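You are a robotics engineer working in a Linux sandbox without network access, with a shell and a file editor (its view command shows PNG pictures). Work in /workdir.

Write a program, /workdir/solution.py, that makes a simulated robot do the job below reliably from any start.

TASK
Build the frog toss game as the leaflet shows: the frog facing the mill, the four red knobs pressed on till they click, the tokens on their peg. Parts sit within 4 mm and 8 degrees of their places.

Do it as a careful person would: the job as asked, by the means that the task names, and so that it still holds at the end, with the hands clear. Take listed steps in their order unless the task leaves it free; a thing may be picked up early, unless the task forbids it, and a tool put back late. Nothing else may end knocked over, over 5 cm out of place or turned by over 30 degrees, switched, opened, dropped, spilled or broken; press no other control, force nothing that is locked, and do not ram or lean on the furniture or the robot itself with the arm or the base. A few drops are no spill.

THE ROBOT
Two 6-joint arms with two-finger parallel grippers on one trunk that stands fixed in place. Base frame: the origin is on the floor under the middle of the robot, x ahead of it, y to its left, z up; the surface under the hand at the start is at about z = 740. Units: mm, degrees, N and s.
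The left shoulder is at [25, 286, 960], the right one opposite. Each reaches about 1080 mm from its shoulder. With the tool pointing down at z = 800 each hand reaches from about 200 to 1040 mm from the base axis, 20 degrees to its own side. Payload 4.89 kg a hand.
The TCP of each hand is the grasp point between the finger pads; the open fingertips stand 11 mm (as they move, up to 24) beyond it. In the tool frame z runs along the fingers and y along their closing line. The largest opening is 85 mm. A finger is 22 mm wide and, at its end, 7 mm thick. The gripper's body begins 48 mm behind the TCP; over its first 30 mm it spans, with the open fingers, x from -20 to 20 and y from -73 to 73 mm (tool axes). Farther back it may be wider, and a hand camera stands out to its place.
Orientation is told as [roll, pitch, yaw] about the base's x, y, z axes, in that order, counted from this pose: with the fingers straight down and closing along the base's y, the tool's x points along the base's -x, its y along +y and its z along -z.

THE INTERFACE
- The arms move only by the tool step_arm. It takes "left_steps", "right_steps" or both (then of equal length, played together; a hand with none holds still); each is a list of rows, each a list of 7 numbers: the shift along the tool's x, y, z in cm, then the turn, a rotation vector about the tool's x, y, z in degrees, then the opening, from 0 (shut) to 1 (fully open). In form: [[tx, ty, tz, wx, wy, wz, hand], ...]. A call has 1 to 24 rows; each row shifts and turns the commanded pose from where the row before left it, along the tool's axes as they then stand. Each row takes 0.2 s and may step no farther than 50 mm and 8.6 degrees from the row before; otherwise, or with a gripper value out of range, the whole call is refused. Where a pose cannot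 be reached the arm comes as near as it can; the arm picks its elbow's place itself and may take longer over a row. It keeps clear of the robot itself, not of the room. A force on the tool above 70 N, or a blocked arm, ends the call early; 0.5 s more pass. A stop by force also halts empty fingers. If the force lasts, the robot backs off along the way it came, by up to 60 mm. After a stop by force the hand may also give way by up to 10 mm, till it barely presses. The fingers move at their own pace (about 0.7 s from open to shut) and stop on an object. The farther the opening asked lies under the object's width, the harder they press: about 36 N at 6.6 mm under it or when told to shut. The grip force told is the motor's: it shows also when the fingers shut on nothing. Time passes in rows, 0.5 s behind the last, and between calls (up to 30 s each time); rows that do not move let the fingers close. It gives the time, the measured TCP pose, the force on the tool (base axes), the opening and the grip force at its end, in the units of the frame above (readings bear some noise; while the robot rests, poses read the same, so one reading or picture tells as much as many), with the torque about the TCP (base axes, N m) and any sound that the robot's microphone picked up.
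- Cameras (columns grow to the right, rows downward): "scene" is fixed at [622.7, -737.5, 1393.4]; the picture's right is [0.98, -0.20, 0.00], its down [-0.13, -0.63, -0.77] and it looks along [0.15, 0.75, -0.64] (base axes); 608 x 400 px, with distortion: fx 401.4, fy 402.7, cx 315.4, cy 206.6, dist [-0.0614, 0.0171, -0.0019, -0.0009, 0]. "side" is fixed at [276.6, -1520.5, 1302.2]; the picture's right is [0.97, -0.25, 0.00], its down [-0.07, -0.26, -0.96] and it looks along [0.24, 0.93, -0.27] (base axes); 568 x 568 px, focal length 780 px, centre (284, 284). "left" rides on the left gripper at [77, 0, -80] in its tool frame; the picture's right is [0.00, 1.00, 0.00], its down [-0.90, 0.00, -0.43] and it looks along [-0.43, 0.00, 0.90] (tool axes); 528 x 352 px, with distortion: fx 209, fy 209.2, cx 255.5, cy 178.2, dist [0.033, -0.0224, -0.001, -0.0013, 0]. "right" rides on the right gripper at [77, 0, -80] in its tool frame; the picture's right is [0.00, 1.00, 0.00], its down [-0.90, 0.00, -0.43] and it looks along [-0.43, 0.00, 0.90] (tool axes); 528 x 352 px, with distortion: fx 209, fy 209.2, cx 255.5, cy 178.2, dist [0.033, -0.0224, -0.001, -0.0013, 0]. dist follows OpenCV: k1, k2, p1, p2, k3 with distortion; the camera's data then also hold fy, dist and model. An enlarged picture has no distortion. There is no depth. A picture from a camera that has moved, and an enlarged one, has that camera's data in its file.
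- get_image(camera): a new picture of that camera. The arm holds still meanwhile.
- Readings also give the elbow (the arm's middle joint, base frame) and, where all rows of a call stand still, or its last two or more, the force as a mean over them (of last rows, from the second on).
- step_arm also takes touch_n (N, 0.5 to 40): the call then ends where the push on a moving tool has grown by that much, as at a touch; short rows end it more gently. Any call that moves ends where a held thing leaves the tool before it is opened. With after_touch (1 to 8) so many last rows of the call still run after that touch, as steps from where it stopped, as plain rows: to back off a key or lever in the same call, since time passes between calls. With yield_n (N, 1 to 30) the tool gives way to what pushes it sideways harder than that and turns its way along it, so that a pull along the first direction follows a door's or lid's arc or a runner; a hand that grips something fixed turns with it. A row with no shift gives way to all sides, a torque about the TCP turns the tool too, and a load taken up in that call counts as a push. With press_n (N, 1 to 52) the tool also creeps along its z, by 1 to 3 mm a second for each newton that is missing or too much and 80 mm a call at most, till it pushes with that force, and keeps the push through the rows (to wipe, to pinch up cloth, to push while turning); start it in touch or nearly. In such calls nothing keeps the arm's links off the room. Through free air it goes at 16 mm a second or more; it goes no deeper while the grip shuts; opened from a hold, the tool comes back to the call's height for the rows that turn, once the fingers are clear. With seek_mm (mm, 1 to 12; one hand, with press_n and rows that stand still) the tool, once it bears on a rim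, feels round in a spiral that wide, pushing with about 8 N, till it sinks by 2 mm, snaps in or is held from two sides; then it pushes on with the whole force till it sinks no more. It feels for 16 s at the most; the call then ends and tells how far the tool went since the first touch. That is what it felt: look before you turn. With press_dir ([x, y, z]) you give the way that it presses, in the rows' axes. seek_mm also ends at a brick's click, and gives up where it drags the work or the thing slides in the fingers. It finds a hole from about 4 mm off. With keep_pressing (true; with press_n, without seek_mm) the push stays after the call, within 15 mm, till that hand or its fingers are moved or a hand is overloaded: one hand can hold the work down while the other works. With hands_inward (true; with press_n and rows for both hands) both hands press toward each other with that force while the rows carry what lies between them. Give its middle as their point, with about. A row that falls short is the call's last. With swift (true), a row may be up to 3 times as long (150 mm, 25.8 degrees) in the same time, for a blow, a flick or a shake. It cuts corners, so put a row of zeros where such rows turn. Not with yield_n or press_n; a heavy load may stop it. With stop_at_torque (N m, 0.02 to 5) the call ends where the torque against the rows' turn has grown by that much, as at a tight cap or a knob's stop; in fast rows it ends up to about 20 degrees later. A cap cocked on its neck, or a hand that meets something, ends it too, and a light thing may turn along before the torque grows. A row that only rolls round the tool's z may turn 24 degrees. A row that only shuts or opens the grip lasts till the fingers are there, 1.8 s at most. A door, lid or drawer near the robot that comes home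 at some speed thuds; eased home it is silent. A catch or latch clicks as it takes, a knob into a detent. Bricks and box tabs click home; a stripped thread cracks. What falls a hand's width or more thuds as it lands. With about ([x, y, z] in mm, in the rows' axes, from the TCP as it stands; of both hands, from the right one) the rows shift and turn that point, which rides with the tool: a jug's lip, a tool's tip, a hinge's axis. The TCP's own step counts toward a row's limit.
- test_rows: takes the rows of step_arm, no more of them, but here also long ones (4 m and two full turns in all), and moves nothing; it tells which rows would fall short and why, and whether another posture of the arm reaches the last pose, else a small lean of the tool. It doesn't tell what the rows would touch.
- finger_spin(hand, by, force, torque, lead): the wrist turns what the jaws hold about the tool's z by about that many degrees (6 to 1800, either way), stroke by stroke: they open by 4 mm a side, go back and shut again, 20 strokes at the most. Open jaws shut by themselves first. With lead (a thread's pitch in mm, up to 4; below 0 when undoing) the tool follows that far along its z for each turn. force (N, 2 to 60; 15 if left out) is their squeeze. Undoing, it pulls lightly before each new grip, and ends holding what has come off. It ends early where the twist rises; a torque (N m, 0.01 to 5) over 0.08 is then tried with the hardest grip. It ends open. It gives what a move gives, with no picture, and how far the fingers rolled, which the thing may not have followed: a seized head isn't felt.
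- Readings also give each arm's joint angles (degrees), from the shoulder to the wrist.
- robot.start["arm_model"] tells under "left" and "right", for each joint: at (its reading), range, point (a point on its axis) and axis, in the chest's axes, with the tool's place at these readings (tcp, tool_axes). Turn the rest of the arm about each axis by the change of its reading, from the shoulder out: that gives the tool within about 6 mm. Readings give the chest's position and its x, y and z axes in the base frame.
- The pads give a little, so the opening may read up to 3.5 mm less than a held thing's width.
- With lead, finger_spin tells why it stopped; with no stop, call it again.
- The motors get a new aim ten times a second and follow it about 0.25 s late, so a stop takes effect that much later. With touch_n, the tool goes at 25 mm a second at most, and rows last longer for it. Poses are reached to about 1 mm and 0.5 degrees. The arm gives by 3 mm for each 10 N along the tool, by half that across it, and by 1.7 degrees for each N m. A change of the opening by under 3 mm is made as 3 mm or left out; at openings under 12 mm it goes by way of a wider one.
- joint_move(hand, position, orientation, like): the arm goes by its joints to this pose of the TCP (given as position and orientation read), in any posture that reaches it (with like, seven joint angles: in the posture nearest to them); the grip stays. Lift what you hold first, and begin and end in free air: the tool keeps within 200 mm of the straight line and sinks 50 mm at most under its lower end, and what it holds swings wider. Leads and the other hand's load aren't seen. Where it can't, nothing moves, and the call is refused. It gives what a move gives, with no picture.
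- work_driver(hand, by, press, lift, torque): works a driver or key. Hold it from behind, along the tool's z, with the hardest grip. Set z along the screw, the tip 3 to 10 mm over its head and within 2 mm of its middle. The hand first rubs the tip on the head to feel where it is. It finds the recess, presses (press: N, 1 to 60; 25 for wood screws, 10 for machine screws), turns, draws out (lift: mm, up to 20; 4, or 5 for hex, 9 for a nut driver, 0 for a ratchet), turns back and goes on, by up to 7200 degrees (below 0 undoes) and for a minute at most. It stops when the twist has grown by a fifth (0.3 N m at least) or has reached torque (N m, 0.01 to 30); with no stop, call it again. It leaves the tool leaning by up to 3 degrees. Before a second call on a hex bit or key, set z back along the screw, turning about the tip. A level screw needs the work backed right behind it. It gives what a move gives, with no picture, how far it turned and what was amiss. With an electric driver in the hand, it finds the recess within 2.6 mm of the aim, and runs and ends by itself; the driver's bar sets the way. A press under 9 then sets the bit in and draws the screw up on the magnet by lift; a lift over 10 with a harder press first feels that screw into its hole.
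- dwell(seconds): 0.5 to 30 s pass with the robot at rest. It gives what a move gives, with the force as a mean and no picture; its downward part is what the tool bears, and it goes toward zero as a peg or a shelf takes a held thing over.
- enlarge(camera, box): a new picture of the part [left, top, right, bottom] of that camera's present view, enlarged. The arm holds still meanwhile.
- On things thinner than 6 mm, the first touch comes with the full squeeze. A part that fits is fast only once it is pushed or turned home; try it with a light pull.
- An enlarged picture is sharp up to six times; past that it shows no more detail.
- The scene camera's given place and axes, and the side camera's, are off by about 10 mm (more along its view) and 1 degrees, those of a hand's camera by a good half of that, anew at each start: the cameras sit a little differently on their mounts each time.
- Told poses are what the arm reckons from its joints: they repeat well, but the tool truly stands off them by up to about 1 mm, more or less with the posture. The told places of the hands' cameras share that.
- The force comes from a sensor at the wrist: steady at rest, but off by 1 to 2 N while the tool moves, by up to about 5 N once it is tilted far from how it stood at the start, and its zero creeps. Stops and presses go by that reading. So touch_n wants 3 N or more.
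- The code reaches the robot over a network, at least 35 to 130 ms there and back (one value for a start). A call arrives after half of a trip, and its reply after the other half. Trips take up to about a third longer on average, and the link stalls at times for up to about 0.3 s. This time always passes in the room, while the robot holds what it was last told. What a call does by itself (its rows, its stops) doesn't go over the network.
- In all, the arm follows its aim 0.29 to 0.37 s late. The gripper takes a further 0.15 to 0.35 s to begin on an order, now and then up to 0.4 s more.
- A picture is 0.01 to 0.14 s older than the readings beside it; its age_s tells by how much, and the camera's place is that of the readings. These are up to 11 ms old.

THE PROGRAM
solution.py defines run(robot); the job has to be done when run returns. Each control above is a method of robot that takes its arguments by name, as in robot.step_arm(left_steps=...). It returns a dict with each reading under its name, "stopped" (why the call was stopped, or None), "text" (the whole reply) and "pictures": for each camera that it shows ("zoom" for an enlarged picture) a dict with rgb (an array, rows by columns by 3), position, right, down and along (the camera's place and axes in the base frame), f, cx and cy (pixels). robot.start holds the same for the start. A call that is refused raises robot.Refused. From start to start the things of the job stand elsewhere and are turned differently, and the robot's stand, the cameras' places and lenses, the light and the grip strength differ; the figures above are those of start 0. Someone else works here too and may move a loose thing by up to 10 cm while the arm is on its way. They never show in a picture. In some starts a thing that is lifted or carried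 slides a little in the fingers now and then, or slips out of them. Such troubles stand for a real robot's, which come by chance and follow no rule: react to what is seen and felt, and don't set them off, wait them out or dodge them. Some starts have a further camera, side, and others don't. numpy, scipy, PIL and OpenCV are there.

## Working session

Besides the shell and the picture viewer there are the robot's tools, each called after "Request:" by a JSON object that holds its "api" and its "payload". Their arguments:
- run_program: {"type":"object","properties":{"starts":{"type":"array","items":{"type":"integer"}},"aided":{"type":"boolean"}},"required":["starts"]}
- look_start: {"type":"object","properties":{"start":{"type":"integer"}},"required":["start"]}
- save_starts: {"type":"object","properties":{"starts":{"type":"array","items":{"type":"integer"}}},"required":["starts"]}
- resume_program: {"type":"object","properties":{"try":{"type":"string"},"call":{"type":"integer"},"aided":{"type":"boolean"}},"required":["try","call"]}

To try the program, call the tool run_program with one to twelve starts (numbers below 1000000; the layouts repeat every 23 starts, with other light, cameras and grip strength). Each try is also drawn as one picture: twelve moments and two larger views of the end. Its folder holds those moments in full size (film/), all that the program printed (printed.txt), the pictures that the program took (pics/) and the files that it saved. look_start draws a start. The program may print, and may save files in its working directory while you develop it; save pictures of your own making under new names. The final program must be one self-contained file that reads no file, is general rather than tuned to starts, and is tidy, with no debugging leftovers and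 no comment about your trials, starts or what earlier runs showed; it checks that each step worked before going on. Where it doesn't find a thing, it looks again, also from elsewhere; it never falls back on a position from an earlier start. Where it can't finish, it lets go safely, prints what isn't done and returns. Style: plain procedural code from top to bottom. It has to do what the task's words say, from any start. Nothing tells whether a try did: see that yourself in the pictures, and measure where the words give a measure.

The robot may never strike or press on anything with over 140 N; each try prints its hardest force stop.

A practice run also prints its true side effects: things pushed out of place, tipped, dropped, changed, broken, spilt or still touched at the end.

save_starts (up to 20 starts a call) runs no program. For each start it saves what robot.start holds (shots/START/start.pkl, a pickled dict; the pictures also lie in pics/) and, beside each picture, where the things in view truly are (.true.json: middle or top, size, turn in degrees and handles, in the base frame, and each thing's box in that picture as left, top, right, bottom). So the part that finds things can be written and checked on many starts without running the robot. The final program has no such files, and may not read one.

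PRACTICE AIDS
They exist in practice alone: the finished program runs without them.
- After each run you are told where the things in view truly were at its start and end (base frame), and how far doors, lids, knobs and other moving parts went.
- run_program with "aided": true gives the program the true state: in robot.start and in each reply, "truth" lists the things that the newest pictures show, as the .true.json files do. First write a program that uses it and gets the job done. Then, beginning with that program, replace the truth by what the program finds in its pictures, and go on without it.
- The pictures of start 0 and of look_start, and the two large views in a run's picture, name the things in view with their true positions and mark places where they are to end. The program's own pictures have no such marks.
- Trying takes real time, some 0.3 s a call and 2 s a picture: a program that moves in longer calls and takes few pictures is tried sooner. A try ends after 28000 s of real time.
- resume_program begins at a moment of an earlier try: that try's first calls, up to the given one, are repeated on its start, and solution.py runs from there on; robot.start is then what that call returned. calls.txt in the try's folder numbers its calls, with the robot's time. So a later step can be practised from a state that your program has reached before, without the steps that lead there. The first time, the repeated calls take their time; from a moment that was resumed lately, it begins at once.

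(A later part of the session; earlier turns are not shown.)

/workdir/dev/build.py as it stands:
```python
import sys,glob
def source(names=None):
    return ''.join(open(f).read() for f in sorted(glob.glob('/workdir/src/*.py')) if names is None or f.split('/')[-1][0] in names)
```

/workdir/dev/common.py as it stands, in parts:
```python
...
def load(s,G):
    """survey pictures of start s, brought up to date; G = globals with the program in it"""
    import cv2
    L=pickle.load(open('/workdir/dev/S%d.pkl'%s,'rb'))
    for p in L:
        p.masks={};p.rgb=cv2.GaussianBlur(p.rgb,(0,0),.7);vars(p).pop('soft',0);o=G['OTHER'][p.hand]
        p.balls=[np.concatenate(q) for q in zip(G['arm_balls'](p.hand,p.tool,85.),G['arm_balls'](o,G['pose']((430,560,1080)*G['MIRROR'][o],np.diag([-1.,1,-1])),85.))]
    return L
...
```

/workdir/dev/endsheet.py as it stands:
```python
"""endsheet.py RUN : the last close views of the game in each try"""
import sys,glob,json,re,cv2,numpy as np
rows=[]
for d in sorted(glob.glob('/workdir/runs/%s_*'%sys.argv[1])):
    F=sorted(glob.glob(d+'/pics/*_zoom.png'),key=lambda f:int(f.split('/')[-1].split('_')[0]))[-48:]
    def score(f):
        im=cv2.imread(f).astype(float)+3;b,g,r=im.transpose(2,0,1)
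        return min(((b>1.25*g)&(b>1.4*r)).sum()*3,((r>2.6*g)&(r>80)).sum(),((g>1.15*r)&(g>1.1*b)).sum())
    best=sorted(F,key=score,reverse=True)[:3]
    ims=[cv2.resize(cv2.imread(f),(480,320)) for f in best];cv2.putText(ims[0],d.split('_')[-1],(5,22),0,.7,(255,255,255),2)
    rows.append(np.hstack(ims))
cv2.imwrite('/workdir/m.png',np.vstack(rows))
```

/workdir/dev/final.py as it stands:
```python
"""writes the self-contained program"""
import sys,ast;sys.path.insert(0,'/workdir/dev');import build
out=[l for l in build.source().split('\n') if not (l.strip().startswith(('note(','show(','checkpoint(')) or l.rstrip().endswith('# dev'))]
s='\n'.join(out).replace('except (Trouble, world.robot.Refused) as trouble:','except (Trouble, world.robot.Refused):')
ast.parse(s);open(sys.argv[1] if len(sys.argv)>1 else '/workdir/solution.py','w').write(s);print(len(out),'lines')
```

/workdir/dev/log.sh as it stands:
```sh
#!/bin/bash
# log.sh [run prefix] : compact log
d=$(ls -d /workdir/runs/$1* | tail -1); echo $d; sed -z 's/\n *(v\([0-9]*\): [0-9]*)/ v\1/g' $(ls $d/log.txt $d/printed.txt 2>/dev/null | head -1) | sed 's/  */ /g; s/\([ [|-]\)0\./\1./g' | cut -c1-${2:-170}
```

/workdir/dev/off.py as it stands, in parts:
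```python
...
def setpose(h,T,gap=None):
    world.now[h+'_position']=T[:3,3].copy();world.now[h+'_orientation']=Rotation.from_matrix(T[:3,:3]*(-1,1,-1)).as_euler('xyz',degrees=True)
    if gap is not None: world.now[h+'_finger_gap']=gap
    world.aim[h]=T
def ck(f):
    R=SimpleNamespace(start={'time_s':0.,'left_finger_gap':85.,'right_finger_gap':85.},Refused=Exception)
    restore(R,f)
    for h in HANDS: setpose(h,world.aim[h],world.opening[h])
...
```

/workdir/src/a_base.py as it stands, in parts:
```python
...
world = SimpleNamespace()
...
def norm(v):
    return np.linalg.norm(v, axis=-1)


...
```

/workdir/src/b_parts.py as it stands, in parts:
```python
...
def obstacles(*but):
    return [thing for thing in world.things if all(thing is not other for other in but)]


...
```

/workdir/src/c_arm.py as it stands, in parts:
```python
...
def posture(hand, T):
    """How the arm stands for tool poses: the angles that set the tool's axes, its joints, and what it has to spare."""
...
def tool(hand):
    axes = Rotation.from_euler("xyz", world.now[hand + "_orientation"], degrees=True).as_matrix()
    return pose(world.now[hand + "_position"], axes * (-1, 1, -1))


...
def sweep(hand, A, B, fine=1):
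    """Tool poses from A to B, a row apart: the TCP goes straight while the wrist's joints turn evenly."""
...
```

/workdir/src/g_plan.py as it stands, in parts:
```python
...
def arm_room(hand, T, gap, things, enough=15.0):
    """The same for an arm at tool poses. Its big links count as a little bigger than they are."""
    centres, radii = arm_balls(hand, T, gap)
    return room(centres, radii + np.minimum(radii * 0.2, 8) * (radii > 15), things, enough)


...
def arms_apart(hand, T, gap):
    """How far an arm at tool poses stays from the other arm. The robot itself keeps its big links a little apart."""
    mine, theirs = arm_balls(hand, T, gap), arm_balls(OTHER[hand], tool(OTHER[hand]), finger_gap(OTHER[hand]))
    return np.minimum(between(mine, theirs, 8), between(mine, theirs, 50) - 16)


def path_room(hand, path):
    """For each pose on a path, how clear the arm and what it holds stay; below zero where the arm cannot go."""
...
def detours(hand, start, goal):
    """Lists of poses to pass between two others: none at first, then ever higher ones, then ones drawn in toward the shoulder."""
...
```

```bash
cd /workdir; cp bak/final_038.py solution.py; dev/log.sh 040_start95 160 | sed -n '/hover deck/,/SET deck/p'; dev/log.sh 040_start92 160 | sed -n '/hover deck/,/SET deck/p'; dev/log.sh 040_start92 220 | grep -n -B8 -A3 WHERE | head -70; ls runs/040_start92/goal*
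```

```text
 213 hover deck left found .84 [-.17 .33 -.07 |-.04 .00 -.01] open 68.0 v14
 219 shut gap 43.9 of 44.0 [-.06 -.93 -.71 |-.16 -.10 -.07] [.3, -.1, 1.0]
--- call 262 cpu 62 mem 470
 232 look [.85] [-.02 -.15 .08 |-.06 -.27 -.02] v15
 232 look [.84 .66] [-.06 .02 -.97 |-.03 -.04 -.01] [ 1.17 -.03 -.00 | .00 -.00 .04] v16
 234 look [.84] [ .04 .08 1.05 | .01 .02 .01] v17
 234 look [.84 .75] [ .05 -.03 .34 | .05 .03 .01] [ .21 .63 .00 |-.00 -.00 -.06] v18
 236 look [.85] [ .12 -.00 -.33 |-.05 -.05 -.01] v19
 236 look [.84 .66] [-.08 .03 -.99 |-.04 -.05 -.01] [ 1.07 -.02 -.00 | .00 -.00 .05] v20
 239 look [.85] [-.02 -.02 .95 | .04 .07 .01] v21
 239 look [.84 .68] [-.10 .03 -1.00 |-.03 -.06 -.01] [ 1.10 .04 -.00 | .00 -.00 .07] v22
 255 entry 0 False [-.76 -.07 -5.12 | .05 -.02 .11] [-.6, .2, -2.1]
 255 look [.84] [ .14 -.03 1.02 | .04 -.01 .11] v23
 255 look [.85 .78] [ .08 -.06 .31 | .06 .05 .01] [ .31 .72 .00 |-.00 -.00 -.06] v24
 260 look [.85] [-.05 -.05 -.38 |-.12 -.28 -.02] v25
 260 look [.85 .87] [ .05 -.07 .11 | .09 .06 .02] [ .47 .40 -.00 |-.00 -.00 .00] v26
 260 foot [.3 .1] [.7, .2, .8]
 264 SET deck .88 [ .30 -.16 -.29 | .08 .01 .05] [ .4 -.1] v27
 338 hover deck left found .84 [-.10 -.17 -.01 |-.02 .04 .01] open 68.0 v19
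 345 shut gap 44.0 of 44.0 [-.53 -.40 .07 |-.07 -.06 .06] [-.1, -.1, .8]
--- call 367 cpu 80 mem 500
 353 look [.83] [-.26 -.09 -.19 | .06 .12 .09] v20
 353 look [.83 .61] [-.08 -.00 .46 |-.00 -.05 -.00] [-.13 .37 .00 | .00 .00 .09] v21
 356 look [.82] [ .32 .13 -.64 | .03 .06 -.01] v22
 356 look [.83 .67] [-.09 .03 .27 |-.01 -.06 -.00] [-.27 .09 .00 | .00 .00 .09] v23
 358 look [.83] [ .10 -.05 -.26 | .00 .05 -.00] v24
 358 look [.84 .69] [-.09 .01 .27 |-.01 -.06 -.00] [-.24 .01 .00 | .00 .00 .10] v25
 370 entry 0 False [ .13 -.32 -5.60 | .07 -.04 -.10] [-.8, -.1, -2.4]
 370 look [.84] [-.04 -.06 -.31 |-.01 .22 -.06] v26
 370 look [.84 .82] [-.10 .01 .29 |-.01 -.07 -.00] [-.24 .06 .00 | .00 .00 .10] v27
 375 look [.83] [ .15 .03 -.18 | .02 .03 .01] v28
 375 look [.84 .8 ] [-.19 .01 .09 |-.02 -.11 -.01] [-.21 -.05 -.00 | .00 .00 .06] v29
 375 foot [.1 .3] [.1, -.3, -2.0]
 379 SET deck .86 [-.35 .30 -.40 |-.02 -.01 -.03] [ .5 -.3] v30
129- SOUND 712 heard: snap
130- 753 pressed 20 1
131---- call 713 cpu 116 mem 500
132- 755 PLAN frog left seat cost 1.6 width 31 tilts 0 0 [543. -34. 767.]
133- 763 hover frog left found .78 [ .64 .99 -.79 | .31 -.16 -.06] open 54.8 v58
134- 769 shut gap 30.7 of 30.8 [ .75 .18 .49 |-.10 -.19 .08] [-.1, -.1, 1.3]
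135---- call 720 cpu 116 mem 500
136- 773 lost at [713.2 80.8 888.9] stopped in row 9 (left hand): the held thing left the tool; the commanded pose is now the measured one .0 since taken 4 s
137:WHERE ['attempt', 'advance', 'deliver', 'set_in'] left from [713.2 80.8 888.9] to [743.68 102.42 889.32] [-. -. -1.] ends [15. 15.]
138---- call 721 cpu 116 mem 500
139- 773 TROUBLE the frog has slipped out of the fingers
140- 823 stock frog[686. 47. 818.] t149 m1.14 missing [] v59
--
219- 1204 look [.85 .8 ] [ .08 -.01 -.07 |-.16 .00 .04] [ .09 -.04 .00 | .00 -.00 .00] v93
220- 1204 foot [.3 . ] [2.0, 1.1, 2.3]
221- 1208 SET bridge .95 [ .25 -.13 -.33 | .07 -.04 .30] [ .4 -.3] v94
222---- call 1080 cpu 160 mem 500
223- 1208 PLAN bridge left seat cost 2.0 width 14 tilts 0 0 [878. 35. 768.]
224- 1222 hover bridge left found .95 [ .32 .28 .02 | .13 1.07 .00] open 26.0 v95
225- 1227 shut gap 13.9 of 14.0 [ .03 .42 .69 | .28 -.19 -.03] [.1, .3, .6]
226---- call 1088 cpu 160 mem 500
227:WHERE ['attempt', 'advance', 'deliver', 'set_in'] left from [878.5 35.9 846.5] to [719.79 17.69 877.3 ] [-. -. -1.] ends [15. 5.]
228---- call 1088 cpu 163 mem 500
229- 1228 TROUBLE the left arm finds no clear way
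230---- call 1088 cpu 163 mem 500
231:WHERE ['attempt', 'advance', 'deliver', 'set_in'] left from [878.5 35.9 846.5] to [719.79 17.69 877.3 ] [-. -. -1.] ends [15. 5.]
232---- call 1088 cpu 166 mem 500
233- 1228 TROUBLE the left arm finds no clear way
234---- call 1088 cpu 166 mem 500
235:WHERE ['advance', 'deliver', 'put_away', 'put_down'] left from [878.5 35.9 846.5] to [660.46 340.36 826.68] [ . . -1.] ends [15. 15.]
236---- call 1088 cpu 174 mem 500
237- 1228 TROUBLE the left arm finds no clear way
238---- call 1088 cpu 174 mem 500
239:WHERE ['advance', 'deliver', 'put_away', 'put_down'] left from [878.5 35.9 846.5] to [659.41 339.92 826.68] [ . . -1.] ends [15. 15.]
240---- call 1088 cpu 182 mem 500
241- 1228 TROUBLE the left arm finds no clear way
242---- call 1088 cpu 182 mem 500
243:WHERE ['advance', 'deliver', 'put_away', 'put_down'] left from [878.5 35.9 846.5] to [659.78 339.45 826.68] [ . . -1.] ends [15. 15.]
244---- call 1088 cpu 191 mem 500
245- 1228 TROUBLE the left arm finds no clear way
246---- call 1088 cpu 191 mem 500
247:WHERE ['advance', 'deliver', 'put_away', 'put_down'] left from [878.5 35.9 846.5] to [660.08 339.41 826.68] [ . . -1.] ends [15. 15.]
248---- call 1088 cpu 200 mem 500
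249- 1228 TROUBLE the left arm finds no clear way
250---- call 1088 cpu 200 mem 500
251:WHERE ['advance', 'deliver', 'put_away', 'put_down'] left from [878.5 35.9 846.5] to [660.37 339.53 826.68] [ . . -1.] ends [15. 15.]
252---- call 1088 cpu 209 mem 500
253- 1228 TROUBLE the left arm finds no clear way
254---- call 1088 cpu 209 mem 500
255:WHERE ['advance', 'deliver', 'put_away', 'put_down'] left from [878.5 35.9 846.5] to [660.54 339.78 826.68] [ . . -1.] ends [15. 15.]
256---- call 1088 cpu 216 mem 500
257- 1228 TROUBLE the left arm finds no clear way
258---- call 1088 cpu 216 mem 500
runs/040_start92/goal1088.pkl
runs/040_start92/goal721.pkl
```

```bash
cd /workdir/dev; cat > w8.py <<'E'
exec(open('/workdir/dev/off.py').read())
ck('040_start92/ck1088.pkl');goal=pickle.load(open('/workdir/runs/040_start92/goal1088.pkl','rb'));h='left'
setpose(h,world.aim[h],13.9);start=tool(h);print(start[:3,3],goal[:3,3],tool('right')[:3,3],np.degrees(posture(h,start).angles),np.degrees(posture(h,goal).angles),posture(h,start).spare)
ends=path_room(h,np.array([start,goal]));print(ends)
for k,stops in enumerate(detours(h,start,goal)):
    if k not in (0,5,9,11,13,23,25): continue
    legs=list(zip([start]+stops,stops+[goal]));path=np.vstack([sweep(h,A,B,4) for A,B in legs])
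    off=path[:,:3,3]-np.array([start,goal])[:,None,:3,3]
    needed=(np.minimum(ends,3)[:,None]-.5+(norm(off[...,:2])+np.maximum(abs(off[...,2])-60,0))/6).min(0).clip(-5,10)
    r=path_room(h,path);i=(r-needed).argmin()
    print(k,'worst at',path[i,:3,3].round(),'room %.1f need %.1f spare %.1f apart %.0f'%(r[i],needed[i],posture(h,path).spare.min(),arms_apart(h,path[i],14)),[(t.kind,round(float(arm_room(h,path[i:i+1],14,[t])[0]),1)) for t in obstacles(world.held[h]) if arm_room(h,path[i:i+1],14,[t])[0]<12])
E
OMP_NUM_THREADS=1 timeout 60 python w8.py 2>&1 | cut -c1-220 | head -20; cd ..; dev/log.sh 040_start92 170 | sed -n '259,272p'
```

```text
[878.5   35.57 846.67] [660.54 339.78 826.68] [ 431.4 -560.5 1079.3] [ -16.65   -0.94    0.05 -165.75] [  5.17   0.     0.   -35.17] 5.094799887886666
[15. 15.]
0 worst at [798. 148. 839.] room -11.9 need 10.0 spare 7.9 apart 373 [('back board', -11.9)]
5 worst at [801. 144. 877.] room -8.0 need 10.0 spare -0.3 apart 367 [('back board', -8.0)]
9 worst at [873.  43. 922.] room -99.0 need 6.5 spare -10.3 apart 379 []
11 worst at [878.  36. 955.] room -99.0 need 10.0 spare -25.7 apart 376 []
13 worst at [878.  36. 957.] room -99.0 need 10.0 spare -57.8 apart 376 []
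23 worst at [772. 151. 922.] room -7.0 need 10.0 spare 5.6 apart 350 []
25 worst at [841.  53. 936.] room -1.6 need 10.0 spare 5.6 apart 363 []
 1267 put down [ .26 -.09 .42 |-.00 .30 .10]
 1307 stock missing [] v96
--- call 1150 cpu 219 mem 500
 1307 PLAN bridge left seat cost 2.0 width 14 tilts 0 0 [880. 121. 768.]
 1318 hover bridge left found .93 [ 1.03 -.32 .12 | .57 .06 .25] open 29.0 v97
 1324 shut gap 13.9 of 14.0 [ .33 .20 -.35 | .03 .04 -.05] [.5, .6, .5]
--- call 1157 cpu 220 mem 500
 1339 look [.89 .87] [ .27 -.01 .65 |-.38 .49 .40] [-.22 -.53 .00 |-.00 -.00 -.06] v98
 1340 look [.89 .87] [-.01 .06 .05 | .02 .03 -.03] [-.00 -.09 .00 |-.00 -.00 .00] v99
 1346 entry 0 False [ .14 -.04 -5.01 |-.05 -.10 .01] [.3, .1, -.3]
 1349 look [.92 .86] [ .08 .01 -.08 | .08 .07 .00] [-.06 .03 .00 |-.00 -.00 .01] v100
 1349 foot [ .2 -.1] [.7, .3, 2.4]
 1352 SET bridge .96 [ .08 .16 -.13 | .04 .00 .02] [ .2 -.1] v101
--- call 1187 cpu 222 mem 500
```

```bash
cd /workdir; OMP_NUM_THREADS=1 python dev/final.py; cp solution.py bak/final_041.py; diff bak/final_038.py solution.py; grep -nE "note\(|show\(|checkpoint|open\(|pickle|truth|# dev" solution.py | head; OMP_NUM_THREADS=1 python -c "import solution; print('ok')"; rm -rf __pycache__
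```

```text
2253 lines
803c803,806
<     """Fits things with the first of them set off from one pose after another, till enough of its edges are found."""
---
>     """Fits things with the first of them set off from one pose after another, till enough of its edges are found.
> 
>     A wide search may catch on the wrong edges, so the first pose also gets a narrow one.
>     """
805c808,810
<     for start in starts:
---
>     trials = [(start, reaches) for start in starts]
>     trials[1:1] = [(starts[0], reaches[-1:])] * (len(reaches) > 1)
>     for start, searches in trials:
808c813
<         for reach in reaches:
---
>         for reach in searches:
1280,1281c1285,1287
<     found, thing.T = fit([thing], [spread], views, 3)[0], before
<     return found > (0.45 if spread is STANDING else 0.33)
---
>     reach, enough = (1.5, 0.55) if spread is STANDING else (3, 0.33)
>     found, thing.T = fit([thing], [spread], views, reach)[0], before
>     return found > enough
1869c1875
< def see_in_hand(hand, pictures, *others):
---
> def see_in_hand(hand, pictures, *others, reaches=None):
1877c1883,1884
<     found = best_fit(things, spreads, pictures, starts, (2.5, 1.5) if part.kind in SMALL else (6, 3, 1.5), 0.72)
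---
>     reaches = reaches or ((2.5, 1.5) if part.kind in SMALL else (6, 3, 1.5))
>     found = best_fit(things, spreads, pictures, starts, reaches, 0.72)
1913,1916c1920,1930
< def measure(hand, base):
<     """Looks how the held part sits in the fingers and where its base stands."""
<     part = world.held[hand]
<     found = see_in_hand(hand, look_with_both(part, base), base)
---
> def measure(hand, base, stood):
>     """Looks how the held part sits in the fingers and where its base stands.
> 
>     The deck hides most of the cabinet, so that is sought only right where it stood while it was in full view.
>     """
>     part, reaches = world.held[hand], None
>     pictures = look_with_both(part, base)
>     if part.kind == "deck":
>         base.T, reaches = stood, (1.5,)
>         see_in_hand(hand, pictures)
>     found = see_in_hand(hand, pictures, base, reaches=reaches)
1963c1977
<     views = []
---
>     stood, views = base.T, []
1968c1982
<             measure(hand, base)
---
>             measure(hand, base, stood)
1975c1989
<             measure(hand, base)
---
>             measure(hand, base, stood)
1981c1995
<             measure(hand, base)
---
>             measure(hand, base, stood)
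1988c2002
<             measure(hand, base)
---
>             measure(hand, base, stood)
2148c2162,2165
<     """Brings the held part to the seat that suits its grip best. If none does, or it has failed twice, puts it down."""
---
>     """Brings the held part to the seat that suits its grip best. If none does, puts it down.
> 
>     A part that has failed twice is put down too, and the game is looked over.
>     """
2154c2171,2173
<         return put_away(hand)
---
>         put_away(hand)
>         world.doubts += [middle_of(base_of(part.kind))] * (part.tries > 2)
>         return
ok
```

Request:
{"api": "run_program", "payload": {"starts": [98]}}

```text
start 98: the program ran to its end; ended at 1110 s after 992 calls; force stops 0; side effects: none; picture: runs/041_start98/film.png
truly, at the start (base frame, mm): green game cabinet middle [676.0, 90.0, 776.0], turned -107.0 degrees; long divider middle [877.0, 444.0, 767.0], turned -83.0 degrees; short divider middle [833.0, 439.0, 767.0], turned -83.0 degrees; cream game deck middle [672.0, 425.0, 763.0], turned -89.0 degrees; green back board middle [885.0, -205.0, 790.0], turned -90.0 degrees; brass frog middle [849.0, 16.0, 767.0], turned -90.0 degrees; black mill post middle [834.0, 209.0, 762.0], turned 1.0 degrees; blue bridge middle [764.0, -416.0, 768.0], turned 100.0 degrees; black mill post middle [929.0, 156.0, 762.0], turned 21.0 degrees; blue bridge middle [629.0, -413.0, 768.0], turned -48.0 degrees; red paddle mill middle [751.0, -113.0, 770.0], turned -130.0 degrees; brass token middle [623.0, -130.0, 769.0], turned -90.0 degrees; brass token middle [623.0, -205.0, 769.0], turned -90.0 degrees; brass token middle [623.0, -280.0, 769.0], turned -90.0 degrees; red corner knob middle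 [848.0, -243.0, 765.0], turned 68.0 degrees; red corner knob middle [573.0, -257.0, 753.0], turned 61.0 degrees
truly, at the end (base frame, mm): green game cabinet middle [676.0, 92.0, 776.0], turned -107.0 degrees; long divider middle [676.0, 92.0, 767.0], turned -107.0 degrees; short divider middle [676.0, 92.0, 767.0], turned -17.0 degrees; cream game deck middle [676.0, 92.0, 813.0], turned -107.0 degrees; green back board middle [761.0, 67.0, 836.0], turned -107.0 degrees; brass frog middle [712.0, 81.0, 835.0], turned -107.0 degrees; black mill post middle [664.0, 134.0, 813.0], turned 74.0 degrees; blue bridge middle [693.0, 171.0, 819.0], turned -107.0 degrees; black mill post middle [643.0, 63.0, 813.0], turned 73.0 degrees; blue bridge middle [647.0, 17.0, 819.0], turned -106.0 degrees; red paddle mill middle [654.0, 98.0, 828.0], turned -107.0 degrees; brass token middle [605.0, 113.0, 816.0], turned -31.0 degrees; brass token middle [605.0, 113.0, 809.0], turned -120.0 degrees; brass token middle [604.0, 114.0, 823.0], turned -82.0 degrees; red corner knob middle [730.0, -40.0, 815.0], turned -126.0 degrees; red corner knob middle [622.0, 223.0, 815.0], turned 149.0 degrees
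The game is built.
```

```bash
cd /workdir; cmp solution.py runs/041_start98/solution.py && echo "solution.py is the file that ran"; OMP_NUM_THREADS=1 python dev/endsheet.py 041; for d in runs/032_start{89,90,91} runs/038_* runs/041_*; do echo "$d: $(sort $d/printed.txt | uniq -c | tr -s ' ' | tr '\n' ';')"; done
```

```text
solution.py is the file that ran
runs/032_start89:  1 Setback: the deck is not seen where it should be.; 1 Setback: the frog is not where it was.; 1 The game is built.;
runs/032_start90:  1 Setback: the bridge has slipped out of the fingers.; 1 Setback: the mill has slipped out of the fingers.; 1 The game is built.;
runs/032_start91:  1 Setback: the knob has slipped out of the fingers.; 2 Setback: the left arm finds no clear way.; 1 The game is built.;
runs/038_start92:  8 Setback: the left arm finds no clear way.; 1 The game is built.;
runs/038_start93:  1 The game is built.;
runs/038_start94:  1 Setback: the bridge has slipped out of the fingers.; 1 Setback: the knob is not where it was.; 1 Setback: the token has slipped out of the fingers.; 1 The game is built.;
runs/038_start95:  10 Setback: the deck does not go in.; 1 Setback: the knob has slipped out of the fingers.; 1 Setback: the knob is not where it was.; 1 The game is built.;
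runs/038_start96:  1 Setback: the left arm finds no clear way.; 1 Setback: the right arm cannot get there.; 1 The game is built.;
runs/038_start97:  1 Setback: the frog sits askew in the fingers.; 1 Setback: the right arm cannot get there.; 1 Setback: the short divider does not go in.; 1 The game is built.;
runs/041_start98:  1 The game is built.;
```

View /workdir/m.png

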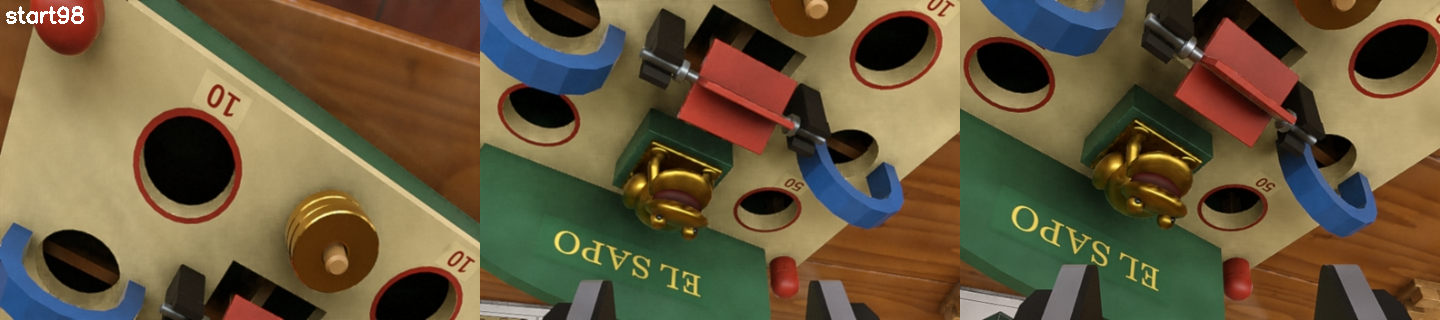

